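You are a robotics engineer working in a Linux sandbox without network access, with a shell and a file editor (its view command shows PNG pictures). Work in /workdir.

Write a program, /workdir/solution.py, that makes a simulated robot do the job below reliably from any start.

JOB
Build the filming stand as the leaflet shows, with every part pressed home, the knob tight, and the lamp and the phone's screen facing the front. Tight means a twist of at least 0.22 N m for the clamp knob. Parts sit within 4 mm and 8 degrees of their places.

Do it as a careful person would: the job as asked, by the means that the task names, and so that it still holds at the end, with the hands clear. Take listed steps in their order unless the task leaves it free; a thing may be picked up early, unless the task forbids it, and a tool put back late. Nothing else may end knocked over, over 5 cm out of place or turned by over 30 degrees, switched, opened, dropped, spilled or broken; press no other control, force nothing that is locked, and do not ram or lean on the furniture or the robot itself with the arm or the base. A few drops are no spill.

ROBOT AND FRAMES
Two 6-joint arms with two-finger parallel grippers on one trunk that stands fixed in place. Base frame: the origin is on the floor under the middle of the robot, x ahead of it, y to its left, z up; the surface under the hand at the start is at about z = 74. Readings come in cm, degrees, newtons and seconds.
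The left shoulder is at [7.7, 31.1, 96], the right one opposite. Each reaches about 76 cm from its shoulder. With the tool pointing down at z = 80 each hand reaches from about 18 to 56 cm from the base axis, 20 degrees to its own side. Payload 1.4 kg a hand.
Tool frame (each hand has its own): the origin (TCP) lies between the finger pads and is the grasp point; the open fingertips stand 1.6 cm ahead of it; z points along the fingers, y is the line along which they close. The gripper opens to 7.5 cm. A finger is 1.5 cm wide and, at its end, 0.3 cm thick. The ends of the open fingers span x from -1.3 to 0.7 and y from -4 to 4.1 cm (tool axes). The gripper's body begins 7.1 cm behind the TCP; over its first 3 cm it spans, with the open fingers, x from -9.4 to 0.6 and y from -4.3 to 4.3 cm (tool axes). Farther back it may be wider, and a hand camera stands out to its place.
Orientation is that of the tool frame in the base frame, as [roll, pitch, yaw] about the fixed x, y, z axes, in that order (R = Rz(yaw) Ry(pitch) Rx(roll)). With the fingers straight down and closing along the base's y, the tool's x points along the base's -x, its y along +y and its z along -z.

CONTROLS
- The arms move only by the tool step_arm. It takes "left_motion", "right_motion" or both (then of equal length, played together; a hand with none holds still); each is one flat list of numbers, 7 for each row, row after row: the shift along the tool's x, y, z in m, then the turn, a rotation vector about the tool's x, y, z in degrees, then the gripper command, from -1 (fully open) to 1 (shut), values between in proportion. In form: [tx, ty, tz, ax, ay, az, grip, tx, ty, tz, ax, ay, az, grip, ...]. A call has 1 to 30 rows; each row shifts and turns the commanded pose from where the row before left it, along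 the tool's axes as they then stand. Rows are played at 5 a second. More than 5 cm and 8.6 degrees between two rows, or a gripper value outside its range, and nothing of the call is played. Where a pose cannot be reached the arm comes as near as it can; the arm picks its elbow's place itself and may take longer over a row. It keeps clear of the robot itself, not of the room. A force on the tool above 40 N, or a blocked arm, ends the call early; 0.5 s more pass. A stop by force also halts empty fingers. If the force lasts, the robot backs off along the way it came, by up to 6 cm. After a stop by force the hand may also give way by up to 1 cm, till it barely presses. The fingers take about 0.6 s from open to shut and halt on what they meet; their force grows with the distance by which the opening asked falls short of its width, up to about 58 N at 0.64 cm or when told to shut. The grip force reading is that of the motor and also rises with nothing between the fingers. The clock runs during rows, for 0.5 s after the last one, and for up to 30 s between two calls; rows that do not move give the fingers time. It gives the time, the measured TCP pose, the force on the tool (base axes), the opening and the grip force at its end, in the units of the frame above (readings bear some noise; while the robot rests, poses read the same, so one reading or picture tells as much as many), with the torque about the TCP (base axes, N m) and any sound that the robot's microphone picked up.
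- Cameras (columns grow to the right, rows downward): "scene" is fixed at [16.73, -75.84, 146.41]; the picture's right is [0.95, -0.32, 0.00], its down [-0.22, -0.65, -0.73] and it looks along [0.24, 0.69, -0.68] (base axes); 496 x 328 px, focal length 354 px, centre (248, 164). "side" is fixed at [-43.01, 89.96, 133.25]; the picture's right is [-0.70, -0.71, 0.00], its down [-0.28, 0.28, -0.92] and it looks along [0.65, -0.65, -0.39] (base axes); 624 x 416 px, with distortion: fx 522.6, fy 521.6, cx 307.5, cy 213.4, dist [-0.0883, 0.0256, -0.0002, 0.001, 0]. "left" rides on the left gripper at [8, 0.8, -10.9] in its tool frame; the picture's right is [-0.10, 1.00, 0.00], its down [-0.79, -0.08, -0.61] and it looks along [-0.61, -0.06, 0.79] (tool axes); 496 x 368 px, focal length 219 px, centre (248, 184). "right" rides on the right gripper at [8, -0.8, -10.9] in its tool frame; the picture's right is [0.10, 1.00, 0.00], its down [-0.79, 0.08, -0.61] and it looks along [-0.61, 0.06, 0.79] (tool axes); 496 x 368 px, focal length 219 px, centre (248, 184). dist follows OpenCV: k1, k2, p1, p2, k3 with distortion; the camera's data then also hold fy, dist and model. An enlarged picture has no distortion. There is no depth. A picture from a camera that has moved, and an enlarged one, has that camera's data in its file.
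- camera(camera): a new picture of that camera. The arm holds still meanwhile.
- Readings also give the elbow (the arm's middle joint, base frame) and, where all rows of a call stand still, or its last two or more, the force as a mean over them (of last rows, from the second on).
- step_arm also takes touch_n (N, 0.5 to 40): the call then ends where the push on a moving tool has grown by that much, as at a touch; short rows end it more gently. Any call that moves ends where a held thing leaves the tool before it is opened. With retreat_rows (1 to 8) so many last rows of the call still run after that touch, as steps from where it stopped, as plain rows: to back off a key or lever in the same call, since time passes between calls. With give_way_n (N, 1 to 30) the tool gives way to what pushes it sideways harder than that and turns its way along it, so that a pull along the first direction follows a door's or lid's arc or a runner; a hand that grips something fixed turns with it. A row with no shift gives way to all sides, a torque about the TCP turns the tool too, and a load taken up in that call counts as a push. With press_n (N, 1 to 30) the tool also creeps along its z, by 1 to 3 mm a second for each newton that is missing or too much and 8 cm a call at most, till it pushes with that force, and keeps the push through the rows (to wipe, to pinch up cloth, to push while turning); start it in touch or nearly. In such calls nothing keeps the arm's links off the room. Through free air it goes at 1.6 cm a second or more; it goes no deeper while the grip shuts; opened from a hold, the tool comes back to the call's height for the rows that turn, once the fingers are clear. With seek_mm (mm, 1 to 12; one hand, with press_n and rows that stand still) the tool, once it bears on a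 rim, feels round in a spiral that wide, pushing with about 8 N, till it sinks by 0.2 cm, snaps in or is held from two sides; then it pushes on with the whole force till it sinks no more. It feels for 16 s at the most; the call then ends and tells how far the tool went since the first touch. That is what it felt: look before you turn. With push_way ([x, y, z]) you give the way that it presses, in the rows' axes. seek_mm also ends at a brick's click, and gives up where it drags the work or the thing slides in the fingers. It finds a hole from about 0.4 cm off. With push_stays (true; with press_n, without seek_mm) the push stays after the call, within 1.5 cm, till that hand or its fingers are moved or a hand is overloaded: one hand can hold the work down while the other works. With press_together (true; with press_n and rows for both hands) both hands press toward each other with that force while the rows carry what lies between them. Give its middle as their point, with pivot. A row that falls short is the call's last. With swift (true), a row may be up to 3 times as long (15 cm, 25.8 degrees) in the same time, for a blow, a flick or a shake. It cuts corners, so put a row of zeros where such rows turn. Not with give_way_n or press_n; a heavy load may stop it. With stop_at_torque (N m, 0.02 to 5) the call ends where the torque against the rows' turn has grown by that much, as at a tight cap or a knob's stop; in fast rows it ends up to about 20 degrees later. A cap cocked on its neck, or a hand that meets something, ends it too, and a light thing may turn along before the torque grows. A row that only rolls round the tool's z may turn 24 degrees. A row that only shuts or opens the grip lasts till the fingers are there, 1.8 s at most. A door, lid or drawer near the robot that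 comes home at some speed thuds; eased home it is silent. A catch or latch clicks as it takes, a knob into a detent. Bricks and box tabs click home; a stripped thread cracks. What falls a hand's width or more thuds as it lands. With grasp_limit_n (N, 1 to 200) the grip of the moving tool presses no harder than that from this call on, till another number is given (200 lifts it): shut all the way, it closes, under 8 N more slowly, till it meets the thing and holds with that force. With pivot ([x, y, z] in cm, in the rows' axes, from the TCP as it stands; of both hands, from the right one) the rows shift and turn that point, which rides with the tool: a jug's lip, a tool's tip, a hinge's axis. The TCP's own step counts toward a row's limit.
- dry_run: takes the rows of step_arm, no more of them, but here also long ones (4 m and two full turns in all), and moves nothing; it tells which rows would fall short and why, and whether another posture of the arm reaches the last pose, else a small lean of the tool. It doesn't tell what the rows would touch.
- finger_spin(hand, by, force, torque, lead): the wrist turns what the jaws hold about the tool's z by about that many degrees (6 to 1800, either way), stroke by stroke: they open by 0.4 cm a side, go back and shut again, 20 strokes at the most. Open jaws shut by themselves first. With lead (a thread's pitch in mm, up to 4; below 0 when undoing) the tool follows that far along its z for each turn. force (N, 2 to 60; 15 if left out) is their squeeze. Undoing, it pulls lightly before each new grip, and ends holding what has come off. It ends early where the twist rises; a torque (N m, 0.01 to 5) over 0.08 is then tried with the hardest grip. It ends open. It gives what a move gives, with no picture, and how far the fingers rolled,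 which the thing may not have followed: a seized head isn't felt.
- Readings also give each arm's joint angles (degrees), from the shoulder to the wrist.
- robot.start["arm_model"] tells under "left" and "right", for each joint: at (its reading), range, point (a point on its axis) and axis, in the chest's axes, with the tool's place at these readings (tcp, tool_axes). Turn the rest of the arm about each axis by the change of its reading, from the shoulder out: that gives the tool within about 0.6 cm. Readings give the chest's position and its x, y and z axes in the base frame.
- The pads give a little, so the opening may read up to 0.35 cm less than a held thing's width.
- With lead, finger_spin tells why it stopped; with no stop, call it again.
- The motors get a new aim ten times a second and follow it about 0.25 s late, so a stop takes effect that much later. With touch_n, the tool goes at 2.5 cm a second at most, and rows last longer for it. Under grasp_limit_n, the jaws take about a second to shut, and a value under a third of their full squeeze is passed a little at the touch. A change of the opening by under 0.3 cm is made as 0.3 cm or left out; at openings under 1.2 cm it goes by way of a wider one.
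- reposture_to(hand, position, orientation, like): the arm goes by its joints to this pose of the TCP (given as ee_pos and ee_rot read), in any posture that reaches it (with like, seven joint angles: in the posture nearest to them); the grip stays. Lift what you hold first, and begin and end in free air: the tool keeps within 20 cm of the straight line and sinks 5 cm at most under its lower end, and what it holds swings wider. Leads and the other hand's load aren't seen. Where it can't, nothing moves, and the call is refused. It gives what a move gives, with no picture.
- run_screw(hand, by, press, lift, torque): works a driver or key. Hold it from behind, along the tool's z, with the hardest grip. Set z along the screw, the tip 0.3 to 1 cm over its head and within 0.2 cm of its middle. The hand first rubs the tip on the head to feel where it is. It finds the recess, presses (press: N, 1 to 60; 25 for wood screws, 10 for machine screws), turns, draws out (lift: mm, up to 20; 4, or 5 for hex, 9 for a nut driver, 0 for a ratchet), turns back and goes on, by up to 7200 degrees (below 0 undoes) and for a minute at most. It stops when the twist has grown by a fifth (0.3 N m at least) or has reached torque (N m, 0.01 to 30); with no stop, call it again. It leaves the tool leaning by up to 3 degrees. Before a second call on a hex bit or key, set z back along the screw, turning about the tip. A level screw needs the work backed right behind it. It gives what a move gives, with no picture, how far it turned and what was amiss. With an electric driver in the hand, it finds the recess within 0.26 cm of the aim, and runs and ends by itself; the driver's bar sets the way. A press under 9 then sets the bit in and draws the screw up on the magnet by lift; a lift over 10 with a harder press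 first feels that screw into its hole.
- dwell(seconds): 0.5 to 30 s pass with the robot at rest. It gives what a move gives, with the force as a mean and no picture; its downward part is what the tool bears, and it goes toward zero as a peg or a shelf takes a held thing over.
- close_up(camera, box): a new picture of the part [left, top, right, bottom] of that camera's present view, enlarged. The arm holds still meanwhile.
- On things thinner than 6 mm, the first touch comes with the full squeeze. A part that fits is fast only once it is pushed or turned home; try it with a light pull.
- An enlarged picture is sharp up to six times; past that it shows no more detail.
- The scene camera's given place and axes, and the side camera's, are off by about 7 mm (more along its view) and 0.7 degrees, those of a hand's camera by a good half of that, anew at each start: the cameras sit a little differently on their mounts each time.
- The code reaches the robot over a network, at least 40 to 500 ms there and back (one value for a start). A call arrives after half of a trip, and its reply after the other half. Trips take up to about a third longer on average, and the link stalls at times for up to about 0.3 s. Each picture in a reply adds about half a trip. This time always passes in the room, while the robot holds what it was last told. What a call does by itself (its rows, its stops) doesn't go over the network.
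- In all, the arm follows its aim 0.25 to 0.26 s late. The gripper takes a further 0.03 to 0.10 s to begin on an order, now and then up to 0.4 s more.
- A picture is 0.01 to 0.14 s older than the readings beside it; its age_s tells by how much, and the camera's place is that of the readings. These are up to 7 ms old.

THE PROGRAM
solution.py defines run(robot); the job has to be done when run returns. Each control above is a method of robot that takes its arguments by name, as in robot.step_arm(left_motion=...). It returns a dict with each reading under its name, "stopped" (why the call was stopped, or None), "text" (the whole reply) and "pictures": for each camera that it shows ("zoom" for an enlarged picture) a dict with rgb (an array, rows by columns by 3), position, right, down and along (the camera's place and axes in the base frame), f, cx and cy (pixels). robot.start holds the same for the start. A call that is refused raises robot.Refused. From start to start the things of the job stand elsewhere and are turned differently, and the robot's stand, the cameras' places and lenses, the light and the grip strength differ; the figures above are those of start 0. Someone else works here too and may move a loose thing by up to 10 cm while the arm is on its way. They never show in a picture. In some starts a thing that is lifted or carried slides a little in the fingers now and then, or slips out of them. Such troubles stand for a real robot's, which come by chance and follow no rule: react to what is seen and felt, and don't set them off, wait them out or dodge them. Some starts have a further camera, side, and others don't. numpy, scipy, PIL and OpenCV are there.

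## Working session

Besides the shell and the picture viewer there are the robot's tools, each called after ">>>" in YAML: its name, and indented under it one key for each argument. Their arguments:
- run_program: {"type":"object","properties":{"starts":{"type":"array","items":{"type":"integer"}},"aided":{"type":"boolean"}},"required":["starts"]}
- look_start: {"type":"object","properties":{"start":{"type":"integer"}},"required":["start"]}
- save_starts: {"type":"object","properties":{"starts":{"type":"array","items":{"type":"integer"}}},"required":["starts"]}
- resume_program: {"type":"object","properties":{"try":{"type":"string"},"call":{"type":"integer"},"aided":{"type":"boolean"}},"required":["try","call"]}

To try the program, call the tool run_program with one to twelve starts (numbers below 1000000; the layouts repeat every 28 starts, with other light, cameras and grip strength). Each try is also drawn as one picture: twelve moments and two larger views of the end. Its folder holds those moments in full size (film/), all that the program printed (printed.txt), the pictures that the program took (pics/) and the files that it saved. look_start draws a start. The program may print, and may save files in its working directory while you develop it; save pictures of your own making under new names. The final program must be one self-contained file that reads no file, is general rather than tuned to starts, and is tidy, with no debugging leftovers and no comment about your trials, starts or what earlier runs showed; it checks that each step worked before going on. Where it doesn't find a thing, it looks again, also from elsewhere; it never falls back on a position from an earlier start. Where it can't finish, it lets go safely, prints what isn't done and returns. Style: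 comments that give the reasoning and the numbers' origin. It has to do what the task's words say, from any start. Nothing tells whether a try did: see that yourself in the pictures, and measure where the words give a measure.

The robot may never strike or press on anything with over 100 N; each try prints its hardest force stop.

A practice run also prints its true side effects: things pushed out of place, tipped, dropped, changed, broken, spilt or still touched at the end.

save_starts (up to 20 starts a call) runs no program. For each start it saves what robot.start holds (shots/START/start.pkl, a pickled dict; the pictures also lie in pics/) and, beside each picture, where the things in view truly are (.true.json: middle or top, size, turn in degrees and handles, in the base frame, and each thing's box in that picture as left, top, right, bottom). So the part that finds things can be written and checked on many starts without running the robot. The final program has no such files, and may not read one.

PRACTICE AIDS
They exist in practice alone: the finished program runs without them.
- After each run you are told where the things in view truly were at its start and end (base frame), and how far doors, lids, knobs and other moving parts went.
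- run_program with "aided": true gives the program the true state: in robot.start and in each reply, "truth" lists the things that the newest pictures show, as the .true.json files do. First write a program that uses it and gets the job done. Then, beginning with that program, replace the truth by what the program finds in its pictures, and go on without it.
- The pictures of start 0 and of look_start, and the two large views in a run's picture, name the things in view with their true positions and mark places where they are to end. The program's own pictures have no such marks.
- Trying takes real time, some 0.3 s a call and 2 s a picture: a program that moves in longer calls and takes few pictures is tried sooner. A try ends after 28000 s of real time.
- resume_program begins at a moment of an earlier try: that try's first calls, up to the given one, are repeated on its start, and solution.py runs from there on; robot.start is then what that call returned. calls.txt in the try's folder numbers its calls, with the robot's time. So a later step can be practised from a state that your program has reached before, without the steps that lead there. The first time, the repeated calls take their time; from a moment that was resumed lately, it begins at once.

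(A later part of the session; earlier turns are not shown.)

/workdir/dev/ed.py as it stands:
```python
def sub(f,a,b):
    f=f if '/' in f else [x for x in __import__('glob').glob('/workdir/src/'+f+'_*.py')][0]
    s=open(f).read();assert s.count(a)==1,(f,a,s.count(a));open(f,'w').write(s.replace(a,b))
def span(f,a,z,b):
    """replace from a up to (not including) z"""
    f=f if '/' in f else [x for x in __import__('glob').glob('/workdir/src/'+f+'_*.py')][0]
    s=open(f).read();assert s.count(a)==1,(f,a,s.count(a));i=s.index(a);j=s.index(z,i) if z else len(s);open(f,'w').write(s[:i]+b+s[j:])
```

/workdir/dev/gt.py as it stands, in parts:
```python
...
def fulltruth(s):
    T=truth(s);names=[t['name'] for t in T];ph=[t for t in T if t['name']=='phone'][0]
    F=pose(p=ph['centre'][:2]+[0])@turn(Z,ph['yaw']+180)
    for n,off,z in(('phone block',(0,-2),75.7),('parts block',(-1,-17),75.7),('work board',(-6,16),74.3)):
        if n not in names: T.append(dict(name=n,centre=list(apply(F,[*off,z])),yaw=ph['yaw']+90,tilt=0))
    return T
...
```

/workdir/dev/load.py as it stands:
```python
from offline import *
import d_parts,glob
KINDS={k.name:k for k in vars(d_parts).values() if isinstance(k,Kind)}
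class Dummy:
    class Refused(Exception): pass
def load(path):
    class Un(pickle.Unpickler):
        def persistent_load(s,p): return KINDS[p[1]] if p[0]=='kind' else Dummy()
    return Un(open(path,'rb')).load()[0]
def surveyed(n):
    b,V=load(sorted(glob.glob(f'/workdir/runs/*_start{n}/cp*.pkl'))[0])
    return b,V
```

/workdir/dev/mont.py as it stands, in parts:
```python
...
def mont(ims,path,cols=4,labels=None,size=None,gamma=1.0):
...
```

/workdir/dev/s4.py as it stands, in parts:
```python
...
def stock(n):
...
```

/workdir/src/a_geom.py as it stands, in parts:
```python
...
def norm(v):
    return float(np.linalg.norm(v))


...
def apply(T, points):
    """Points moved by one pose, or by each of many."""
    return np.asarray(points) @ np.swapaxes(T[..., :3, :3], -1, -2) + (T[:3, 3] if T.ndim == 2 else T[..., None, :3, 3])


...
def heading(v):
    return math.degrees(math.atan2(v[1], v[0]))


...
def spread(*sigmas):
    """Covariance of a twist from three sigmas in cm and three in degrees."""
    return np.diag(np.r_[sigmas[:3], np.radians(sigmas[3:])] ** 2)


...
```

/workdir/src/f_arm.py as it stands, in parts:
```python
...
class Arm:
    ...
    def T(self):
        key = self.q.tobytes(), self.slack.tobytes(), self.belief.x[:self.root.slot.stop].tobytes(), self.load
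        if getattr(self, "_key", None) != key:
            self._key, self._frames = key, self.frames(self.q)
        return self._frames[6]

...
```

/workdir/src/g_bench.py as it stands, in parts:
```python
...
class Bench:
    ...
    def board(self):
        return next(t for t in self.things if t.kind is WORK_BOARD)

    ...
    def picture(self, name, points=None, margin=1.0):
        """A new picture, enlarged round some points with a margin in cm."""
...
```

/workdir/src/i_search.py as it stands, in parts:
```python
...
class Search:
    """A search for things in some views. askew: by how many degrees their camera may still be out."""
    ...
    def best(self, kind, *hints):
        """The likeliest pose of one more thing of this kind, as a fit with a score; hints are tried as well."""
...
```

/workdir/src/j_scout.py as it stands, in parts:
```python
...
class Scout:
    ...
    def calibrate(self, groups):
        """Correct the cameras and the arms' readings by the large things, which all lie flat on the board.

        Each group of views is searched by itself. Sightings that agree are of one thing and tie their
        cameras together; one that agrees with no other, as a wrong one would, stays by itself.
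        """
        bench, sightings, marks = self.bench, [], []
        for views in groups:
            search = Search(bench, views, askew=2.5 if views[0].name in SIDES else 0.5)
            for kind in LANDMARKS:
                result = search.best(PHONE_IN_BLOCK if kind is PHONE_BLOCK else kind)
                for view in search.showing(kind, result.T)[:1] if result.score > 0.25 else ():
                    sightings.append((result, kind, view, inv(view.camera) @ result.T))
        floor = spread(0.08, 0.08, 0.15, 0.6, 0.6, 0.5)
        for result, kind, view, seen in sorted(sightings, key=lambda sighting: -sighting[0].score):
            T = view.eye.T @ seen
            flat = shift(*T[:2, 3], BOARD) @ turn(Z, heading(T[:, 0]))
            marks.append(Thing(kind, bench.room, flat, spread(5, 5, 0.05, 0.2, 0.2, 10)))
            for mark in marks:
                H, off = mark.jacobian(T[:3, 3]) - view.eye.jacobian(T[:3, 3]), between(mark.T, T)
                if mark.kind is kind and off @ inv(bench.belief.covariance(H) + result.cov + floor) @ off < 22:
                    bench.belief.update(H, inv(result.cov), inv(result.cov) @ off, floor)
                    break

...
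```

```bash
cd /workdir && cat src/k_job.py
```

```text
from j_scout import *

# --------------------------------------------------------------------------------------
# The job.
# --------------------------------------------------------------------------------------
SEATED = spread(0.04, 0.04, 0.04, 0.6, 0.6, 1.5)  # the play of a part in its seat
ORDER = (REMOTE, COLUMN, SLEEVE, SHORT_ARM, SLEEVE, LONG_ARM, SLEEVE, MEDIUM_ARM, KNOB, CRADLE, LAMP, MICROPHONE, PHONE, WINDSCREEN)
UNCLAMPED = (REMOTE, CRADLE, LAMP, MICROPHONE, PHONE, WINDSCREEN)


def in_axes(T, cov):
    return turned(T) @ cov @ turned(T).T


class Job:
    def __init__(self, robot):
        self.robot, self.bench = robot, Bench(robot)
        self.planner, self.scout = Planner(self.bench), Scout(self.bench)
        self.base, self.built, self.placed, self.done = None, [], {}, {}

    # ---- looking while at work

    def look_at_load(self, arm, guesses=()):
        """See how the hand holds its load. guesses: other poses that it may have in the hand."""
        bench, thing = self.bench, arm.load
        for margin in (1 + len(guesses) / 3, 4):
            view = bench.picture(arm.side, thing.corners, margin)
            if margin == 4:
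                # It may have slid or swung far between the pads.
                poses = arm.T @ np.array([shift(x, 0, z) @ about(PAD * Z, turn(Y, angle)) @ thing.local
                                          for x, z, angle in RANDOM.normal(size=(4000, 3)) * (0.9, 0.9, 25)])
                search = Search(bench, [view], True)
                guesses = inv(arm.T) @ search.unlike(thing.kind, poses, search.judge(thing.kind, poses, 0.2), 4)
            if len(guesses):
                cov = spread(0.25, 0.1, 0.25, 4, 4, 4)
                best = max((fit([view], [(thing.shape, np.eye(4))], arm.T @ local, in_axes(arm.T, cov)) for local in guesses),
                           key=lambda result: result.support)
                if best.support > 0.35:
                    thing.reset(arm, inv(arm.T) @ best.T, cov / 4)
            if bench.observe(view, thing, jump=SLIP).support > 0.35:
                return
        thing.tumbled = True
        raise Trouble(f"the {thing.name} does not sit in the hand as it should")

    def look_at_stand(self, arm, points=None, margin=1.0, jump=None, camera=None, also=()):
        """Fit the held part and all built parts in one picture, so that the camera's errors cancel."""
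        view = self.bench.picture(camera or arm.side, points, margin)
        fits = [self.bench.observe(view, thing, jump=jump if thing.kind is BASE else None) for thing in [*self.built, *also]]
        if arm.load:
            self.bench.observe(view, arm.load, jump=None if camera else SLIP)
        return sum(f.support * f.count for f in fits) / (1 + sum(f.count for f in fits))

    # ---- taking and letting go

    def grasp(self, thing, pick):
        """Come in along the fingers, close them on the thing, and check the width."""
        bench, arm = self.bench, pick.arm
        offered = isinstance(thing.parent, Arm)
        if not offered:
            bench.park(bench.other(arm))
        arm.opening = pick.opening
        bench.go(arm, thing.T @ pick.grasp @ shift(z=-STAND_OFF if offered else -BACK))
        for back in (BACK, 2) if offered else (2,):
            view, before = bench.picture(arm.side, thing.corners, 2.5 if back == BACK else 1.5), thing.T
            if bench.observe(view, thing, jump=SLIP if offered else NUDGE if bench.loose(thing) else None).support < 0.35:
                thing.checked = False
                raise Trouble(f"the {thing.name} is not where it was")
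            if not offered and np.linalg.norm(thing.corners - apply(before, thing.kind.body.corners), axis=1).max() > 2.5:
                raise Trouble(f"the {thing.name} has moved")
            if not arm.line(thing.T @ pick.grasp @ shift(z=-back), 0.3):
                raise Trouble(f"the hand was stopped short of the {thing.name}")
        T = thing.T @ pick.grasp
        arm.settle(T @ shift(z=-2), T[:3, 3], in_axes(T, spread(0.2, 0.15, 0.4, 2, 2, 2)))
        if not arm.line(T, 0.3):
            raise Trouble(f"the hand was stopped short of the {thing.name}")
        arm.settle(T, T[:3, 3], in_axes(T, spread(0.15, 0.12, 0.12, 2, 2, 2)))
        arm.grip(pick.width - 0.6 if thing.kind.soft else 0)
        # The pads give, so the opening reads up to 0.35 cm less than the width. What is pinched askew may swing square.
        least = 0.4 * pick.width if pick.skewed or thing.kind.soft else pick.width - 0.5
        if not least < arm.width < pick.width + 0.25:
            thing.checked = False
            raise Trouble(f"the fingers did not close on the {thing.name} as planned")

    def take(self, thing, pick):
        """Grasp a thing and lift it clear of where it lay or stood, or have the other hand let go of it."""
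        arm, giver = pick.arm, thing.parent if isinstance(thing.parent, Arm) else None
        self.grasp(thing, pick)
        if giver:
            self.let_go(giver, arm, STAND_OFF)
        else:
            thing.hand_to(arm)
        # The pads square the thing up and centre it.
        held, middle = thing.local, apply(thing.local @ pick.grasp, PAD * Z)
        axes = np.array([way * held[:3, :3] @ axis for _, axis, _, _ in thing.kind.grips for way in (1, -1)])
        across = axes[axes[:, 1].argmax()] if pick.skewed else (held @ pick.grasp)[:3, 1]
        squared = shift(y=-middle[1]) @ about(middle, swing(across, Y)) @ held
        thing.reset(arm, squared, spread(0.15, 0.05, 0.15, 1, 2, 1))
        arm.load = thing
        if thing.kind.soft:
            # Foam flattens evenly between the pads, to about 1.7 mm more than the opening reads.
            flattening = 1 - (arm.width + 0.17) / np.ptp(thing.kind.shape.corners[:, 0])
            squash = pose(np.eye(3) - flattening * np.outer(squared[1, :3], squared[1, :3]))
            thing.shape = Shape(moved(thing.kind.shape.solids, squash), 0.08)
        if giver:
            self.bench.park(giver)
        elif not arm.line(shift(z=3) @ arm.T, 0.3):
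            raise Trouble(f"the {thing.name} did not come up freely")
        self.look_at_load(arm, slide(held, squared, 4) if pick.skewed else ())

    def let_go(self, arm, parent, back=BACK):
        """Open just enough to leave, and draw back along the fingers."""
        thing, arm.load = arm.load, None
        if thing:
            thing.hand_to(parent)
            thing.shape = thing.kind.shape
        arm.grip(max(arm.width, 3.2 * (thing is not None and thing.kind.soft)) + 1.2)
        arm.line(arm.T @ shift(z=-back))

    def find(self, kind):
        """A thing of this kind that is not built in yet: the one in hand, or else the nearest to the stand."""
        things = [t for t in self.bench.all(kind) if t not in self.built] or [self.scout.missing(kind)]
        return min(things, key=lambda t: (self.bench.loose(t), norm(t.middle - (self.base or t).middle)))

    def lift(self, thing, goal=None):
        self.scout.inspect(thing)
        pick = self.planner.pick(thing, goal)
        if pick is None:
            raise Trouble(f"no way to take the {thing.name}")
        self.take(thing, pick)

    def fetch(self, thing, goal):
        """Get a part into a grasp with which it can be fitted, and bring it over its mate."""
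        bench, planner = self.bench, self.planner
        for _ in range(8):
            if not isinstance(thing.parent, Arm):
                self.lift(thing, goal)
            arm, held = thing.parent, thing.local
            self.withdraw(arm, goal)
            direct = planner.direct(arm, goal)
            meeting, pick = planner.meeting(arm, goal) if direct.cost > PASS + 4 else (None, None)
            cost = min(direct.cost, pick.cost if pick else np.inf)
            spot = planner.putting(arm, goal) if thing.kind.steady and cost > PUT + 4 else None
            if spot and spot.cost < cost:
                self.set_down(spot)
            elif cost < direct.cost:
                bench.go(arm, meeting @ inv(thing.local))
                self.look_at_load(arm)
                self.take(thing, pick)
            elif cost < np.inf:
                bench.park(bench.other(arm))
                bench.go(arm, self.tool_at(direct, goal.rise + 1))
                self.look_at_load(arm)
                if max(np.divide(apart(held, thing.local), (0.5, 6))) < 1:
                    return direct
        raise Trouble(f"no way to carry the {thing.name}")

    def withdraw(self, arm, goal):
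        """Lift the load straight out of its mate, if it is in or on it."""
        offset = arm.load.T[:3, 3] - goal.T[:3, 3]
        if norm(offset[:2]) < 2 and offset[2] < goal.rise:
            arm.line(shift(z=goal.rise + 0.5 - offset[2]) @ arm.T, 0.2)

    def tool_at(self, plan, height):
        """The tool's pose at which its load is this far above its goal."""
        return shift(z=height) @ plan.T @ inv(plan.arm.load.local)

    def height(self, plan):
        """How far the load is above its goal."""
        return plan.arm.load.middle[2] - apply(plan.T, plan.arm.load.kind.shape.middle)[2]

    def set_down(self, plan):
        bench, arm = self.bench, plan.arm
        thing = arm.load
        bench.park(bench.other(arm))
        bench.go(arm, self.tool_at(plan, 2))
        if not thing.tumbled:
            self.look_at_load(arm)
        arm.line(self.tool_at(plan, 1), 0.2)
        arm.settle(self.tool_at(plan, 1), thing.middle, spread(0.4, 0.4, 0.3, 1.5, 1.5, 3))
        arm.line(self.tool_at(plan, plan.short or -0.25), 0.12)
        self.let_go(arm, bench.room)
        bench.lay(thing)
        thing.loosen(spread(0.15, 0.15, 0.5, 4, 4, 2))
        bench.rests_like(thing, plan.T)
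        thing.checked = bench.observe(bench.picture(arm.side, thing.corners, 1.5), thing, jump=NUDGE).support > 0.5
        thing.checked &= not thing.tumbled

    def put_aside(self, thing):
        if not isinstance(thing.parent, Arm):
            self.lift(thing)
        spot = self.planner.putting(thing.parent)
        if spot is None:
            raise Trouble(f"no room to put the {thing.name} down")
        self.set_down(spot)

    # ---- the base

    def drag(self, base, pick, path):
        """Slide the base along a path. It weighs 2.6 kg, of which the hand bears its payload of 1.4."""
        bench, arm = self.bench, pick.arm
        self.grasp(base, pick)
        base.hand_to(arm)
        arm.load = base
        # The rest of its weight makes 7 N of friction, and twists the wrist by 4 degrees.
        twist = sum(between(A, B)[5] for A, B in zip(path, path[1:]))
        beyond = path[-1] @ turn(Z, np.clip(math.degrees(twist) / 2, -4, 4))
        way = (path[-1, :3, 3] - path[0, :3, 3]) * (1, 1, 0)
        # Much faster than 1 cm a second, the base chatters and takes the board along.
        arm.follow(arm.joints(np.array([*path[1:], beyond]) @ inv(base.local)), 0.13, force=7 * way / max(norm(way), 6))
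        arm.load = None
        bench.lay(base)
        arm.play([arm.rest(arm.q)] * 2)
        self.let_go(arm, None)
        base.loosen(spread(0.6, 0.6, 1, 5, 5, 3))
        bench.rests_like(base, path[0])
        bench.board.loosen(spread(0.4, 0.4, 0, 0, 0, 0.6))
        base.checked = False

    def move_base(self):
        bench = self.bench
        base = self.base = self.find(BASE)
        for _ in range(8):
            self.scout.inspect(base)
            path, blocking = self.planner.base_path(base)
            bench.reserved = [(BASE.body, T) for T in ([base.T] if path is None else path[::2])]
            for thing in sorted(blocking, key=lambda t: -t.middle[2]):
                self.put_aside(thing)
            if path is None:
                break
            self.drag(base, *self.planner.dragging(base, path))
        bench.reserved = [(Shape(box(28, 20, 0, 20, "black", (2, 0)), None), base.T)]
        self.built = [base]

    # ---- fitting a part

    def hover(self, plan, gap, slack, aside=(0, 0), tries=6):
        """Hold the load's lower end a gap over its mate's mouth, to within some slack."""
        arm, depth = plan.arm, plan.goal.depth
        T = shift(*aside) @ self.tool_at(plan, depth + gap)
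        if abs(self.height(plan) - depth - gap) > 0.3:
            arm.line(T, 0.2)
        arm.settle(T, plan.T[:3, 3] + depth * Z, spread(slack, slack, 3 * slack, *[16 * slack] * 3), tries)

    def line_up(self, plan):
        """Bring the load just over its mate's mouth, and see from all sides how the two stand."""
        arm, mouth = plan.arm, plan.T[:3, 3] + plan.goal.depth * Z
        self.hover(plan, 0.8, 0.15)
        self.look_at_stand(arm, np.vstack([plan.goal.parent.corners, arm.load.corners]))
        self.hover(plan, 0.4, 0.1)
        for camera in self.bench.eyes.keys() - SIDES:
            self.look_at_stand(arm, mouth[None], 6, camera=camera)
        self.look_at_stand(arm, mouth + np.outer((2.5, -1.5), Z), 3)

    def tap(self, plan, aside):
        """Lower the load lightly a little aside of the mouth's middle; returns where it starts and where it ends."""
        arm = plan.arm
        self.hover(plan, 0.3, 0.05, aside, 3)
        start = arm.load.T[:2, 3]
        arm.line(shift(*aside) @ self.tool_at(plan, plan.goal.depth - 0.75), 0.1, force=-Z)
        return np.array([start, arm.load.T[:2, 3]]) - plan.T[:2, 3]

    def enter(self, plan):
        """Bring the load's lower end into its mate.

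        The parts have no chamfers and about 1 mm of play, and the cameras are as far out. The wrist is too soft
        to slide a part about on a rim, so it is tapped down, each time where the mouth now most likely is.
        """
        arm, goal = plan.arm, plan.goal
        if self.look_at_stand(arm, jump=NUDGE) < 0.25:
            self.base.checked = False
            raise Trouble("the stand is not where it was")
        self.hover(plan, goal.rise - goal.depth, 0.15)
        drift = np.zeros(2)
        for doubt in (0.09, 0.15, 0.22):
            self.line_up(plan)
            mouths = doubt * RANDOM.normal(size=(600, 2))
            odds, near = np.ones(600), np.exp(-((mouths[:, None] - mouths) ** 2).sum(2) / (2 * 0.06 ** 2))
            for _ in range(8):
                start, end = self.tap(plan, mouths[(near @ odds).argmax()] - drift / 2)
                if self.height(plan) < goal.depth - min(0.42, goal.depth / 2):
                    return
                # The load creeps sideways as it comes down and bears on the rim, and has tried all that way.
                drift += 0.6 * (end - start - drift)
                for spot in np.linspace(start, end, 4):
                    odds *= 1 - 0.5 * np.exp(-((mouths - spot) ** 2).sum(1) / (2 * 0.06 ** 2))
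        raise Trouble(f"the {arm.load.name} does not go in")

    def sink(self, plan):
        """Slide the load down in short strokes, each aimed at the mate's axis anew. If it sticks, sway it and press a little."""
        arm, stuck = plan.arm, 0
        while stuck < 4 and self.height(plan) > plan.short + 0.25:
            before, sway = self.height(plan), plan.T[:3, 0] * plan.goal.sway * (0, 1, -1, 1.5)[stuck]
            arm.line(shift(*sway) @ self.tool_at(plan, max(plan.short - 0.1, before - 2)), 0.2, force=-2 * stuck * Z)
            stuck = stuck + 1 if self.height(plan) > before - 0.15 else 0

    def push(self, arm, most=32):
        """Push straight down, ever harder, until a snap is heard."""
        for force in (*np.arange(8, most, 6), most):
            if arm.snapped or not arm.play([arm.rest(arm.q, -(force - step) * Z) for step in (3, 0, 0)]):
                break
        arm.play([arm.rest(arm.q, -share * (force - 6) * Z) for share in (0.5, 0.2)])
        arm.play([arm.rest(arm.q)])

    def tighten(self, knob, goal):
        """Screw the knob down, stroke by stroke, until it sits on the top hub and a fresh stroke hardly turns it.

        The strokes stop at 0.42 N m: about twice what is asked for, since the reading is rough, and half what the thread bears.
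        """
        bench = self.bench
        arm, stroke = self.planner.stroke(knob)
        bench.park(bench.other(arm))
        arm.opening = 5.0
        bench.go(arm, knob.T @ stroke[0] @ shift(z=-BACK))
        self.look_at_stand(arm, knob.corners, 3, also=[knob])
        # The thread takes six turns.
        for _ in range(4 + 600 // len(stroke)):
            T = knob.T @ stroke[0]
            arm.line(T, 0.3)
            arm.settle(T, T[:3, 3], in_axes(T, spread(0.15, 0.12, 0.2, 2, 2, 4)))
            arm.grip(0)
            if not 3.2 < arm.width < 3.9:
                raise Trouble("the fingers did not close on the knob")
            arm.follow(arm.joints(knob.T @ stroke[1:]), 0.7, force=-Z, stop_at_torque=0.42)
            resists = "torque" in str(arm.reply["stopped"])
            arm.grip(5.0)
            reached = np.argmin([apart(arm.T, knob.T @ G)[1] for G in stroke])
            arm.follow(arm.joints(shift(z=0.3) @ knob.T @ stroke[reached::-1]), 1.3)
            knob.loosen(spread(0.01, 0.01, 0.1, 0.1, 0.1, 0.1))
            self.look_at_stand(arm, knob.corners, 2, also=[knob])
            if resists and reached < 5 and knob.local[2, 3] < goal.local[2, 3] + 0.25:
                return self.let_go(arm, None)
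        raise Trouble("the knob does not get tight")

    def look_for_hang(self, view, thing, goal):
        """Fit a part in its seat and in each way that it may hang above it, and believe the best. Returns that fit."""
        bench = self.bench
        symmetry = min(thing.kind.symmetries, key=lambda S: apart(goal.T @ S, thing.T)[1])
        hangs = [shift(z=z) for z in np.arange(0, min(goal.depth, 3) + 0.3, 0.4)]
        if goal.sway:
            half = thing.kind.shape.high[0]
            hangs += [shift(0.3 * way, 0, goal.depth / 2) @ turn(Y, -way * math.degrees(goal.depth / half / 2)) for way in (1, -1)]
        view.camera = view.eye.T
        others = [(t.shape, t.T) for t in bench.things if t is not thing and t.kind is not WORK_BOARD]
        supports = [fit([view], [(thing.shape, np.eye(4))], goal.T @ hang @ symmetry, in_axes(goal.T, 3 * SEATED), others).support
                    for hang in hangs]
        # Hanging takes more evidence than sitting.
        best = np.argmax(np.array(supports) + 0.04 * (np.arange(len(hangs)) == 0))
        thing.reset(goal.parent, goal.local @ hangs[best] @ symmetry, SEATED + spread(0, 0, 0.15 * (best > 0), 0, 0, 0))
        return bench.observe(view, thing)

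    def look_at_seat(self, arm, thing, goal):
        """Take a part to be in its seat, and check that. Returns how far above its place it is."""
        symmetry = min(thing.kind.symmetries, key=lambda S: apart(goal.T @ S, thing.T)[1])
        thing.reset(goal.parent, goal.local @ symmetry, SEATED)
        self.look_at_stand(arm, thing.corners, 3)
        for other_sides in range(3):
            view = self.bench.picture(arm.side, thing.corners, 2)
            if self.look_for_hang(view, thing, goal).support > 0.35:
                return thing.local[2, 3] - goal.local[2, 3]
            if other_sides < 2:
                arm = self.bench.go_look(thing.middle, 24, [view.camera[:3, 3]])
                self.look_at_stand(arm, thing.corners, 6, NUDGE)
        self.lose(thing)
        raise Trouble(f"the {thing.name} is not in its seat")

    def bring(self, thing, goal):
        """Put a part into its seat and let go. Returns whether it was heard to snap home."""
        plan = self.fetch(thing, goal)
        arm = plan.arm
        arm.snapped = False
        self.enter(plan)
        self.sink(plan)
        if goal.finish == "press" and wrist_lever(arm.T) < 7:
            self.push(arm)
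        self.let_go(arm, goal.parent)
        return arm.snapped

    def fit_part(self, kind, goal, afresh):
        """One step of the leaflet, from whatever state an earlier try has left; afresh: from a new grasp."""
        bench, thing, snapped = self.bench, self.find(kind), False
        self.scout.inspect(self.base)
        if isinstance(thing.parent, Arm) and (thing.tumbled or afresh and kind.steady):
            self.withdraw(thing.parent, goal)
            self.put_aside(thing)
            thing.checked = False
        backwards = kind in BACKS and apart(thing.T, goal.T)[1] > 90
        if thing.parent is not goal.parent or afresh or backwards:
            snapped = self.bring(thing, goal)
            arm = min(bench.arms.values(), key=lambda a: norm(a.T[:3, 3] - thing.middle))
        else:
            arm = bench.go_look(thing.middle, 24)
        high = self.look_at_seat(arm, thing, goal)
        if goal.finish == "turn":
            self.tighten(thing, goal)
        elif high > 0.6 or not snapped and (high > 0.3 or goal.finish == "press"):
            pick = self.planner.pressing(thing)
            self.grasp(thing, pick)
            pick.arm.snapped = False
            self.push(pick.arm)
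            self.let_go(pick.arm, None)
            if self.look_at_seat(pick.arm, thing, goal) > (0.6 if pick.arm.snapped else 0.3):
                raise Trouble(f"the {thing.name} does not go home")
        return thing

    # ---- mishaps, and the whole

    def lose(self, thing):
        """A thing has fallen: it lies somewhere below, any way up."""
        thing.reset(self.bench.room, shift(*thing.middle[:2], BOARD) @ thing.kind.rests[0], spread(4, 4, 1, 20, 20, 20))
        thing.shape, thing.checked, thing.sure, thing.tumbled = thing.kind.shape, False, False, True

    def recover(self, goal=None):
        """After a mishap: see what the hands still hold, and free the empty ones."""
        bench, reply = self.bench, self.robot.dwell(seconds=0.5)
        for arm in bench.arms.values():
            arm.take(reply)
            thing = arm.load
            if thing and arm.width < 0.4:
                arm.load = None
                # What slips out over its mate most likely drops into it.
                if goal and norm((thing.T - goal.T)[:2, 3]) < 0.5:
                    thing.hand_to(goal.parent)
                    thing.shape = thing.kind.shape
                else:
                    self.lose(thing)
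        for arm in bench.arms.values():
            if not arm.load and bench.clearance(arm, arm.q[None])[0] < 2:
                self.let_go(arm, None, STAND_OFF if bench.other(arm).load else BACK)
            elif arm.load and goal:
                self.withdraw(arm, goal)

    def attempt(self, step, goal=None):
        """Do a step, trying again after mishaps; the step is told whether to start afresh."""
        for tries in range(6):
            try:
                if tries:
                    self.recover(goal)
                return step(tries in (2, 4))
            except Exception as trouble:
                print(f"Trying again: {trouble}.")
        raise Trouble("six tries have failed")

    def look_over(self):
        """Look at the finished stand from three sides. Returns the steps whose parts are not as they should be."""
        bench, views = self.bench, []
        middle = apply(self.base.T, (*SOCKET, 17))
        seen = {step: [] for step, (thing, _) in self.done.items() if thing.kind in UNCLAMPED}
        for _ in range(3):
            arm = bench.go_look(middle, 32, [middle + Z] + [view.camera[:3, 3] for view in views])
            self.look_at_stand(arm, jump=NUDGE)
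            views.append(bench.keep(bench.picture(arm.side, np.vstack([t.corners for t in self.built]))))
            for step, sightings in seen.items():
                thing, goal = self.done[step]
                result = self.look_for_hang(views[-1], thing, goal)
                sightings += [(result.support, thing.local[2, 3] - goal.local[2, 3])] * (result.count > 35)
        search, wrong = Search(bench, views), []
        for step, sightings in seen.items():
            thing = self.done[step][0]
            support, high = max(sightings, default=(1, 0))
            if support < 0.3:
                self.lose(thing)
            elif thing.kind in BACKS and search.facing(thing.kind, thing.T) < -0.1:
                thing.reset(thing.parent, thing.local @ turn(Z, 180), SEATED)
            elif high < 0.35:
                continue
            wrong.append(step)
        return wrong

    def build(self):
        for step, (kind, goal) in enumerate(leaflet(self.base, self.placed)):
            if step not in self.done:
                thing = self.attempt(functools.partial(self.fit_part, kind, goal), goal)
                self.built.append(thing)
                self.placed[kind], self.done[step] = thing, (thing, goal)

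    def work(self):
        self.attempt(lambda afresh: self.scout.survey())
        self.attempt(lambda afresh: self.move_base())
        for _ in range(3):
            self.build()
            wrong = self.attempt(lambda afresh: self.look_over())
            if not wrong:
                return
            for step in wrong:
                self.built.remove(self.done.pop(step)[0])
        raise Trouble("some parts do not stay as they should")

    def stand_clear(self):
        """Put down whatever is still held, and take both hands away."""
        for arm in self.bench.arms.values():
            if arm.load:
                self.put_aside(arm.load)
        for arm in self.bench.arms.values():
            self.bench.park(arm)


def run(robot):
    job = Job(robot)
    try:
        job.work()
        print("The stand is built and checked.")
    except Trouble as trouble:
        print(f"Giving up: {trouble}. Not done:", ", ".join(kind.name for step, kind in enumerate(ORDER) if step not in job.done))
    try:
        job.recover()
        job.attempt(lambda afresh: job.stand_clear())
    except Exception as trouble:
        print(f"The hands are not clear: {trouble}.")
```

```bash
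cd /workdir && cat dev/s2.py | head -40; cat src/e_belief.py; grep -n "class Bench" -A75 src/g_bench.py
```

```text
from load import *
import j_scout,os
from j_scout import Scout
def err(b,kind,T,n):
    ts=[t for t in fulltruth(n%28) if NAMES[t['name']] is kind]
    if not ts: return ''
    bt=[t for t in fulltruth(n%28) if t['name']=='parts block'][0];ref=b.all(PARTS_BLOCK)
    c=apply(T,kind.shape.middle)-((ref[0].middle-bt['centre'])*[1,1,0] if ref else 0);t=min(ts,key=lambda t:norm(c-t['centre']))
    tilt=math.degrees(math.acos(np.clip(T[2,2],-1,1)))
    return f"{norm(c-t['centre']):.1f}cm tilt {tilt:.0f}/{t['tilt']} BAD" if norm(c-t['centre'])>(1.2 if ref else 5) or abs(tilt-t['tilt'])>6 else ''
def copy_with(s,c):
    import copy;s=copy.copy(s);s.clues=[c];return s
def run(n,show=False):
    b,V=surveyed(n);t0=time.time();board=b.board;sc=Scout(b);o=[]
    for v in V[:7]: v.covers.append((TRUNK,inv(v.camera)))
    def lb(): b.things.append(board);return board
    sc.locate_board=lb;sc.scene_tiles=lambda:V[1:7] if not os.environ.get('NOSCENE') else [];sc.hand_views=lambda *a:V[7:];sc.clear_up=lambda *a:None;b.picture=lambda *a:V[0];b.go=lambda *a:None;b.park=b.calibrate_eye=lambda a:None
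    best,admit=Search.best,Search.admit
    adopt=Search.adopt;remember=best
    def logged(s,k,r):
        if k is PHONE: T=inv(b.all(PHONE_BLOCK)[0].T)@r.T;o.append(f'P {heading(T[:,0]):.0f} {T[:3,3]};')
        e=err(b,k,r.T,n)
        if e or r.score<.25 or os.environ.get('ALL'): o.append(f"{k.name[:7]} {r.score:.2f}{'c'*int(r.clear)} {e};")
        return adopt(s,k,r)
    def adm(s,v):
        r=admit(s,v);o.append(f'[{len(r)}/{len(v)}]');return r
    Search.best,Search.admit,Search.adopt=remember,adm,logged
    sc.survey();Search.best,Search.admit,Search.adopt=best,admit,adopt
    o+=['NO '+k.name for k in set(j_scout.LANDMARKS+j_scout.SMALL_PARTS+[LEAFLET]) if len(b.all(k))<1+2*(k is SLEEVE)]
    print(n,f'{time.time()-t0:.0f}s',*o,flush=True)
    return b,V
if __name__=='__main__':
    for n in sys.argv[1:]: b,V=run(int(n))
    for v in V: v.camera=v.eye.T
    mont([draw(v,[(t.kind.shape,t.T) for t in b.things if t.kind is not WORK_BOARD]) for v in V[1:]],'v/a.png',4,size=(496,350))
from d_parts import *

# --------------------------------------------------------------------------------------
# What is known, and how well. The arms read some degrees off and the cameras sit askew, so
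# one Kalman filter holds their errors together with the places of all things. Each picture
# then corrects whichever of them is most in doubt.
# --------------------------------------------------------------------------------------
class Belief:
    def __init__(self):
        self.x, self.P = np.zeros(0), np.zeros((0, 0))

    def add(self, cov):
        """New variables; returns their slot."""
        slot = slice(len(self.x), len(self.x) + len(cov))
        self.x, self.P = np.pad(self.x, (0, len(cov))), np.pad(self.P, (0, len(cov)))
        self.P[slot, slot] = cov
        return slot

    def zeros(self):
        return np.zeros((6, len(self.x)))

    def covariance(self, H):
        return H @ self.P @ H.T

    def define(self, slot, H, noise):
        """Let a slot's error be H times the present errors, plus some noise."""
        shared, own = H @ self.P, self.covariance(H) + noise
        self.x[slot], self.P[slot], self.P[:, slot] = 0, shared, shared.T
        self.P[slot, slot] = own

    def fade(self, slot, keep, cov):
        """Let a slot forget part of its value and tend back to its first covariance."""
        self.x[slot] *= keep
        self.P[slot] *= keep
        self.P[:, slot] *= keep
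        self.P[slot, slot] += (1 - keep ** 2) * cov

    def update(self, H, information, evidence, floor):
        """Take in a measurement of H x in information form; it is never trusted beyond the floor."""
        gain = self.P @ H.T @ inv(np.eye(len(H)) + information @ (self.covariance(H) + floor))
        self.x += gain @ evidence
        self.P -= gain @ information @ H @ self.P
        self.P = (self.P + self.P.T) / 2


def turned(T):
    """Carries a twist from a frame's own axes to its parent's."""
    return np.kron(np.eye(2), T[:3, :3])


class Room:
    """The parent of all frames that ride on nothing."""

    def __init__(self):
        self.belief, self.T = Belief(), np.eye(4)

    def jacobian(self, point):
        return self.belief.zeros()


class Frame:
    """A pose in a parent frame, known but for a small twist."""

    def __init__(self, parent, local, cov):
        self.belief, self.parent, self.anchor = parent.belief, parent, local
        self.slot = self.belief.add(cov)

    @property
    def local(self):
        return nudge(self.anchor, self.belief.x[self.slot])

    @property
    def T(self):
        return self.parent.T @ self.local

    def jacobian(self, point):
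        """The twist about a point in the room that each of the filter's variables gives this frame."""
        H = self.parent.jacobian(point)
        H[:, self.slot] += lever(point - self.T[:3, 3]) @ turned(self.parent.T)
        return H

    def reset(self, parent, local, cov):
        """Start anew from a pose in a parent frame."""
        self.parent, self.anchor = parent, local
        self.belief.define(self.slot, self.belief.zeros(), cov)

    def hand_to(self, parent):
        """Ride on another frame from now on, from the same pose and with the same doubts."""
        T = self.T
        H = turned(parent.T).T @ (self.jacobian(T[:3, 3]) - parent.jacobian(T[:3, 3]))
        self.belief.define(self.slot, H, 0)
        self.parent, self.anchor = parent, inv(parent.T) @ T

    def loosen(self, cov):
        """It may have moved in its parent frame by this much."""
        self.belief.P[self.slot, self.slot] += cov


class Thing(Frame):
    def __init__(self, kind, parent, local, cov):
        super().__init__(parent, local, cov)
        self.kind, self.name, self.shape = kind, kind.name, kind.shape
        self.sure = False     # a search has left no doubt of what it is and how it lies
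        self.checked = False  # seen from near since it last may have moved
        self.tumbled = False  # it has fallen, and may lie any way up

    @property
    def middle(self):
        return apply(self.T, self.kind.shape.middle)

    @property
    def corners(self):
        return apply(self.T, self.kind.body.corners)
12:class Bench:
13-    def __init__(self, robot):
14-        self.robot, self.room, self.things = robot, Room(), []
15-        self.belief, self.reserved, self.unseen, self.greys = self.room.belief, [], [], {}
16-        self.arms = {side: Arm(robot, side, self.room) for side in SIDES}
17-        self.lenses = robot.start["pictures"]
18-        self.eyes = {name: self.arms[name].eye if name in SIDES else
19-                     Frame(self.room, camera_pose(picture), spread(0.9, 0.9, 0.9, 0.9, 0.9, 0.9))
20-                     for name, picture in self.lenses.items()}
21-
22-    def add(self, kind, T, cov):
23-        self.things.append(Thing(kind, self.room, T, cov))
24-        return self.things[-1]
25-
26-    @property
27-    def board(self):
28-        return next(t for t in self.things if t.kind is WORK_BOARD)
29-
30-    def all(self, kind):
31-        return [t for t in self.things if t.kind is kind]
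32-
33-    def standing(self):
34-        return [t for t in self.things if not isinstance(t.parent, Arm)]
35-
36-    def on_table(self, points):
37-        """Roughly: the table goes on for 20 cm round the board, but for 4 cm only at the robot's side."""
38-        if not self.all(WORK_BOARD):
39-            return (np.abs(points[..., :2] - (48, 0)) < (34, 68)).all(-1)
40-        return (np.abs(apply(inv(self.board.T), points)[..., :2] - (0, 5)) < (62, 30)).all(-1)
41-
42-    def lay(self, thing):
43-        """A thing lies loose from now on. What lies on the board goes along if the board is pushed."""
44-        on_board = (np.abs(apply(inv(self.board.T), thing.middle)[:2]) < (42, 17.5)).all()
45-        thing.hand_to(self.board if on_board else self.room)
46-
47-    def loose(self, thing):
48-        return thing.parent in (self.room, self.board)
49-
50-    def rides_on(self, thing, other):
51-        return isinstance(thing, Thing) and (thing.parent is other or self.rides_on(thing.parent, other))
52-
53-    def other(self, arm):
54-        return next(a for a in self.arms.values() if a is not arm)
55-
56-    # ---- looking
57-
58-    def view(self, name, picture):
59-        """Wrap a picture with its camera and with what the robot hides in it."""
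60-        arm = self.arms.get(name)
61-        if arm:
62-            arm.moved_to(camera_pose(picture) @ inv(arm.mount))
63-        covers = [(hand_outline(round(a.width, 1), a is not arm), inv(self.eyes[name].T) @ a.T) for a in self.arms.values()]
64-        covers += [(TRUNK, inv(self.eyes[name].T))] * (arm is None)
65-        balls = [ball for a in self.arms.values() if a is not arm
66-                 for ball in zip(arm_balls(a.frames(a.q))[:LINK_BALLS], BALL_RADII)]
67-        view = View(picture, self.eyes[name].T, covers, balls)
68-        view.eye, view.name = self.eyes[name], name
69-        return view
70-
71-    def picture(self, name, points=None, margin=1.0):
72-        """A new picture, enlarged round some points with a margin in cm."""
73-        lens = View(self.lenses[name], self.eyes[name].T)
74-        if points is None:
75-            half, middle = lens.size / 2, lens.size / 2
76-        else:
77-            pixels = np.clip(lens.project(points), 0, lens.size)
78-            near = max(np.linalg.norm(points - lens.camera[:3, 3], axis=1).min(), 5)
79-            half = np.ptp(pixels, axis=0) / 2 + margin * lens.f / near
80-            # An enlarged picture is sharp up to six times.
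81-            half = lens.size / 2 * np.clip((half / (lens.size / 2)).max(), 1 / 6, 1)
82-            middle = np.clip((pixels.min(0) + pixels.max(0)) / 2, half, lens.size - half)
83-        corners = [int(round(v)) for v in (*(middle - half), *(middle + half))]
84-        return self.view(name, self.robot.close_up(camera=name, box=corners)["pictures"]["zoom"])
85-
86-    def keep(self, view):
87-        """Pin a view's camera to the room, so that the view stays of use after the arm has moved on."""
```

```bash
cd /workdir && sed -n 87,270p src/g_bench.py; cat > dev/x1.py <<'E'
from s4 import *
n=int(sys.argv[1]);sc,far,near=stock(n);b=sc.bench
print('scene at',far[0].camera[:3,3].round(0),far[0].f,[v.f for v in far],len(far),len(near),'board',b.board.T[:3,3].round(1),heading(b.board.T[:,0]))
print([ (t['name'],np.round(t['centre'],1)) for t in fulltruth(n%28) if 'board' in t['name']])
for views in [far]+[[v] for v in near]:
    s=Search(b,views,askew=2.5 if views[0].name in SIDES else .5);o=[]
    for kind in j_scout.LANDMARKS:
        r=s.best(PHONE_IN_BLOCK if kind is PHONE_BLOCK else kind)
        if r.score>.2:
            t=min((u for u in fulltruth(n%28) if NAMES[u['name']] is kind),key=lambda u:0)
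            o.append(f"{kind.name[:7]} {r.score:.2f} {(apply(r.T,kind.shape.middle)-t['centre']).round(1)}")
    print(views[0].name,*o)
mont([v.rgb if hasattr(v,'rgb') else v.image for v in far[:6]+near],'v/a.png',5,size=(330,240))
E
./py dev/x1.py 68
```

```text
        """Pin a view's camera to the room, so that the view stays of use after the arm has moved on."""
        view.eye = Frame(view.eye, np.eye(4), np.zeros((6, 6)))
        view.eye.hand_to(self.room)
        return view

    def hiders(self, *but):
        return [(t.kind.body, t.T) for t in self.things if t not in but and t.kind is not WORK_BOARD]

    def observe(self, view, thing, least=0.35, jump=None):
        """Fit a thing in a view and, if enough of its edges are there, believe it. Returns the fit.

        jump: the covariance of a slip or a push that the thing may or may not have had.
        """
        T, view.camera = thing.T, view.eye.T
        H = thing.jacobian(T[:3, 3]) - view.eye.jacobian(T[:3, 3])
        # However sharp the picture, the shapes and the lens are true to 0.15 mm across, 0.4 % in range.
        # The width of squashed foam is known to 3 %.
        sight = thing.middle - view.camera[:3, 3]
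        floor = spread(0.015, 0.015, 0.015, 0.15, 0.15, 0.15)
        floor[:3, :3] += (0.004 if thing.shape is thing.kind.shape else 0.03) ** 2 * np.outer(sight, sight)
        prior = self.belief.covariance(H) + floor
        others = [(t.shape, t.T) for t in self.things if t is not thing and t.kind is not WORK_BOARD]
        result = fit([view], [(thing.shape, np.eye(4))], T, prior, others)
        if jump is not None:
            wider = prior + turned(thing.parent.T) @ jump @ turned(thing.parent.T).T
            moved = max((fit([view], [(thing.shape, np.eye(4))], T, wider, others, start, wide=start is None)
                         for start in (result.T, None, None)), key=lambda option: option.support)
            change = between(T, moved.T)
            surprise = change @ inv(prior + moved.cov) @ change
            better = moved.support > result.support + (-0.02 if surprise > 25 else 0.07)
            # A few edge points can be fitted almost anywhere.
            if better and moved.support >= least and moved.count > 35:
                thing.loosen(jump)
                result, prior = moved, wider
        if result.support >= least:
            self.believe(H, T, prior, result, floor)
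        return result

    def believe(self, H, T, prior, result, floor):
        self.belief.update(H, result.information, (result.information + inv(prior)) @ between(T, result.T), floor)

    def rests_like(self, thing, T):
        """A thing has come to rest with the height and the lean of this pose."""
        goal = nudge(thing.T, np.r_[0, 0, T[2, 3] - thing.T[2, 3], rotvec(swing(thing.T[:3, :3] @ T[2, :3], Z)[:3, :3])])
        information = inv(spread(1e3, 1e3, 0.02, 0.1, 0.1, 1e4))
        self.belief.update(thing.jacobian(thing.T[:3, 3]), information, information @ between(thing.T, goal), 0)

    def calibrate_eye(self, arm):
        """Find where the hand's camera truly sits, from the fingers in its picture."""
        fingers = Shape(finger(1, arm.width) + finger(-1, arm.width))
        view = self.picture(arm.side, apply(arm.T, fingers.corners[fingers.corners[:, 2] > -2]), 1.5)
        view.covers = []
        T = arm.T
        H = arm.jacobian(T[:3, 3]) - arm.eye.jacobian(T[:3, 3])
        floor = spread(0.03, 0.02, 0.05, 0.3, 0.3, 0.3)
        prior = self.belief.covariance(H) + floor
        result = fit([view], [(fingers, np.eye(4))], T, prior)
        if result.support > 0.4:
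            self.believe(H, T, prior, result, floor)
        return result

    # ---- clearance

    def obstacles(self, *but):
        return [(t.kind.body, t.T) for t in self.standing() if t not in but] + self.unseen

    def gaps(self, points, radii, obstacles, table=True):
        """For each row of balls: the least distance to the table and the obstacles, up to 4 cm."""
        gap = np.minimum((points[..., 2] - radii - TABLE).min(-1), 4.0) if table else np.full(len(points), 4.0)
        low, high = points.min(-2), points.max(-2)
        for shape, T in obstacles:
            corners = apply(T, shape.corners)
            lower, upper = corners.min(0) - 4 - radii.max(), corners.max(0) + 4 + radii.max()
            rows = np.flatnonzero(((high > lower) & (low < upper)).all(-1))
            row, ball = np.nonzero(((points[rows] > lower) & (points[rows] < upper)).all(-1))
            if len(row):
                np.minimum.at(gap, rows[row], shape.distance(apply(inv(T), points[rows[row], ball])) - radii[ball])
        return gap

    def hand_gaps(self, tools, opening, obstacles):
        return self.gaps(apply(tools, hand_points(opening)), HAND[:, 3], obstacles + [(TRUNK, np.eye(4))])

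    def thing_gaps(self, kind, poses, obstacles):
        return self.gaps(apply(poses, kind.probes), np.zeros(len(kind.probes)), obstacles)

    def arm_gaps(self, arm, frames, obstacles, other=True):
        """The links against the things and the trunk, and the whole arm against the other arm."""
        balls = arm_balls(frames)
        gap = np.minimum(self.gaps(balls[:, :LINK_BALLS], BALL_RADII[:LINK_BALLS], obstacles),
                         (TRUNK.distance(balls[:, 6:LINK_BALLS]) - BALL_RADII[6:LINK_BALLS]).min(-1) + 1)
        if other:
            theirs = arm_balls(self.other(arm).frames(self.other(arm).q))
            apart_by = np.linalg.norm(balls[:, :, None] - theirs, axis=-1) - BALL_RADII[:, None] - BALL_RADII
            gap = np.minimum(gap, apart_by.min((1, 2)) - 3)
        return gap

    def clearance(self, arm, Q, other=True):
        frames = arm.frames(Q)
        obstacles = self.obstacles() + [(t.kind.body, t.T) for t in self.things if other and t.parent is self.other(arm)]
        gap = np.minimum(self.arm_gaps(arm, frames, obstacles, other),
                         self.hand_gaps(frames[:, 6], max(arm.width, arm.opening), obstacles))
        if arm.load:
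            gap = np.minimum(gap, self.thing_gaps(arm.load.kind, frames[:, 6] @ arm.load.local, obstacles))
        return gap

    # ---- going places

    def route(self, arm, goal):
        """Joint waypoints to the goal that keep 2 cm clear, or near the ends as clear as these are."""
        ends = np.array([arm.q, goal])
        tools, end_gaps = arm.frames(ends)[:, 6], self.clearance(arm, ends)

        def lifted(end, height):
            return np.clip(arm.joints(shift(z=max(0, height - tools[end, 2, 3])) @ tools[end]), LOW + 1, HIGH - 1)

        def candidates():
            yield []
            for rise in (3, 6, 9, 13, 17, 22):
                height = tools[:, 2, 3].min() + rise
                yield [lifted(0, height), lifted(1, height)]
            for rise in (2, 5, 9):
                height = tools[:, 2, 3].max() + rise
                yield [lifted(0, height), lifted(1, height)]
            for attempt in range(120):
                up = [lifted(end, tools[end, 2, 3] + RANDOM.uniform(0, 14)) for end in (0, 1)]
                via = (up[0] + up[1]) / 2 + (RANDOM.normal(size=6) * (8, 8, 10, 15, 10, 25) - (0, 8, 5, 0, 0, 0)) * (0.4 + attempt / 70)
                yield [up[0], np.clip(via, LOW + 1, HIGH - 1), up[1]]

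        best = -np.inf, None
        for vias in candidates():
            way = np.array([arm.q, *vias, goal])
            marks = np.r_[0, np.cumsum(np.abs(np.diff(way, axis=0)) @ (0.7, 0.6, 0.6, 0.4, 0.3, 0.15) + 1e-6)]
            stops = np.linspace(0, marks[-1], 3 + int(marks[-1] / 2))
            Q = np.array([np.interp(stops, marks, joint) for joint in way.T]).T
            needed = np.minimum(2.0, np.minimum(end_gaps[0] + 0.08 * stops, end_gaps[1] + 0.08 * stops[::-1]) - 0.25)
            spare = (self.clearance(arm, Q) - needed).min()
            if spare >= 0:
                return Q[1:]
            best = max(best, (spare, Q[1:]), key=lambda option: option[0])
        if best[0] < -1.0:
            raise Trouble(f"no free way for the {arm.side} arm")
        return best[1]

    def go(self, arm, T, speed=1.0):
        goal = arm.joints(T)
        if leeway(goal) < -1:
            raise Trouble(f"out of the {arm.side} arm's reach")
        if not arm.follow(self.route(arm, goal), speed):
            raise Trouble(f"the {arm.side} arm was stopped on its way")

    def park(self, arm):
        """Out to the arm's own side and a little back, where it is in the way of neither the other arm nor the cameras."""
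        T = shift(*foot(arm.side)) @ turn(Z, 105 * SIDES[arm.side]) @ shift(19, 0, 4) @ turn(Y, 180)
        if apart(arm.T, T)[0] > 4:
            self.go(arm, T)

    def viewpoints(self, point, distance, avoid):
        """Arms and tool poses from which a hand's camera has a clear sight of a point, the best first."""
        options = []
        for arm in self.arms.values():
            # The fingers fill the lower half of the picture, so the point goes into the upper half.
            sight = apply(arm.eye.local, distance * unit(Z - 0.38 * Y))
            tools = shift(*point) @ turn(Z, heading(point - foot(arm.side))) @ ATTITUDES @ shift(*-sight)
            Q, rays = arm.joints(tools, True), unit(apply(tools, arm.eye.local[None, :3, 3])[:, 0] - point)
            cost = 10 * (1 - rays[:, 2]) + 5 / np.maximum(leeway(Q), 1) + np.abs(Q - arm.q).max(1) / 100
            for eye in avoid:
                cost += 6 * np.clip((rays @ unit(eye - point) - 0.85) / 0.15, 0, 1)
            good = np.flatnonzero(leeway(Q) > 3)
            options += [(cost[i], arm, tools[i], rays[i]) for i in good[self.clearance(arm, Q[good], False) > 2]]
        for _, arm, T, ray in sorted(options, key=lambda option: option[0]):
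            line = point + np.outer(np.arange(5, distance - 5), ray)
            if self.gaps(line[None], np.zeros(len(line)), self.hiders())[0] > 0.7:
                yield arm, T

    def go_look(self, point, distance, avoid=()):
        """Bring a hand's camera over a point, this near if it can, and unlike the eyes to avoid."""
        for further in (0, 6, 12, 18):
            for arm, T in self.viewpoints(point, distance + further, avoid):
                self.park(self.other(arm))
                self.go(arm, T)
                return arm
        raise Trouble("no place to look from")
scene at [-63.  79. 204.] 1330.3 [1330.3, 1552.0, 1606.4, 1847.0, 1919.4, 2169.8, 1330.3, 1552.0, 1606.4, 1847.0, 1919.4, 2169.8] 12 8 board [40.9  3.1 74. ] -87.01725861716854
[('work board', array([41.6,  3.6, 74.3]))]
scene parts b 0.40 [ 0.3  1.8 -1.2] phone b 0.45 [-2.8  4.2  2.5] long ar 0.34 [ 0.2  1.6 -1.2] medium  0.30 [ 3.2 -0.7 -4.8] short a 0.32 [ 1.   1.5 -2. ]
left long ar 0.26 [-0.8  0.2 -0.6] short a 0.21 [-0.7  0.1 -1.2]
left long ar 0.34 [-0.9  0.4 -0.7]
left medium  0.25 [-0.4  0.9 -0.7]
left base 0.31 [-0.6  0.5 -1. ]
left parts b 0.28 [-1.1  0.8 -1.4] phone b 0.23 [-0.4  1.5  0.2] base 0.35 [-0.7  0.8 -0.9]
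left phone b 0.21 [-0.5  1.  -1. ] medium  0.22 [-0.3  1.2 -0.1]
right parts b 0.22 [-0.3 -3.2 -0.3]
right parts b 0.22 [ 0.5 -1.8 -0.2]
```

```bash
cd /workdir && ./py - <<'E'
from ed import *
sub('j',"""        floor = spread(0.08, 0.08, 0.15, 0.6, 0.6, 0.5)
        for result, kind, view, seen in sorted(sightings, key=lambda sighting: -sighting[0].score):
            T = view.eye.T @ seen
""","""        for result, kind, view, seen in sorted(sightings, key=lambda sighting: -sighting[0].score):
            T = view.eye.T @ seen
            # From so far, a thing's range and lean are much less sure than its place in the picture.
            floor, sight = spread(0.08, 0.08, 0.08, 1.5, 1.5, 0.6), T[:3, 3] - view.eye.T[:3, 3]
            floor[:3, :3] += (0.015 * norm(sight) / min(norm(sight), 110)) ** 2 * np.outer(sight, sight)
""")
sub('j',"askew=2.5 if views[0].name in SIDES else 0.5","askew=2.5 * (views[0].name in SIDES)")
E
cat > dev/x2.py <<'E'
# cache landmark sightings per data set, then rate calibrate by how well the views agree
from s4 import *
import copy
def cached(n):
    sc,far,near=stock(n);b=sc.bench;f=f'/tmp/sight{n}.pkl';best=Search.best
    memo=pickle.load(open(f,'rb')) if os.path.exists(f) else {};groups=[far]+[[v] for v in near]
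    def bs(q,k):
        key=([g[0] for g in groups].index(q.clues[0].view),k.name)
        if key not in memo: memo[key]=best(q,k)
        return memo[key]
    Search.best=bs;cams=[g[0].camera.copy() for g in groups]
    sc.calibrate(groups);Search.best=best;pickle.dump(memo,open(f,'wb'));E=[]
    for (i,name),r in memo.items():
        if r.score>.22:
            kind=PHONE_BLOCK if name==PHONE_IN_BLOCK.name else NAMES[name];t=[u for u in fulltruth(n%28) if NAMES[u['name']] is kind][0]['centre']
            cam=groups[i][0].eye.T;p=apply(cam@inv(cams[i])@r.T,kind.shape.middle);p=cam[:3,3]+(p-cam[:3,3])*(t[2]-cam[2,3])/(p[2]-cam[2,3])
            E.append((i,*(p-t)[:2]))
    E=np.array(E);m=np.median(E[:,1:],0)
    print(n,'off',m.round(1),' '.join(f"{int(i)}:{norm(e-m):.1f}" for i,*e in E),flush=True)
for n in sys.argv[1:]: cached(int(n))
E
(./py dev/x2.py 41 42 43 45 47 49 50 52 54 > /tmp/o1 2>&1 & ./py dev/x2.py 56 59 62 68 100 101 102 103 104 > /tmp/o2 2>&1; wait; cat /tmp/o1 /tmp/o2)
```

```text
Traceback (most recent call last):
  File "/workdir/dev/x2.py", line 20, in <module>
    for n in sys.argv[1:]: cached(int(n))
                           ~~~~~~^^^^^^^^
  File "/workdir/dev/x2.py", line 15, in cached
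    kind=PHONE_BLOCK if name==PHONE_IN_BLOCK.name else NAMES[name];t=[u for u in fulltruth(n%28) if NAMES[u['name']] is kind][0]['centre']
                                                       ~~~~~^^^^^^
KeyError: 'base'
Traceback (most recent call last):
  File "/workdir/dev/x2.py", line 20, in <module>
    for n in sys.argv[1:]: cached(int(n))
                           ~~~~~~^^^^^^^^
  File "/workdir/dev/x2.py", line 15, in cached
    kind=PHONE_BLOCK if name==PHONE_IN_BLOCK.name else NAMES[name];t=[u for u in fulltruth(n%28) if NAMES[u['name']] is kind][0]['centre']
                                                       ~~~~~^^^^^^
KeyError: 'base'
```

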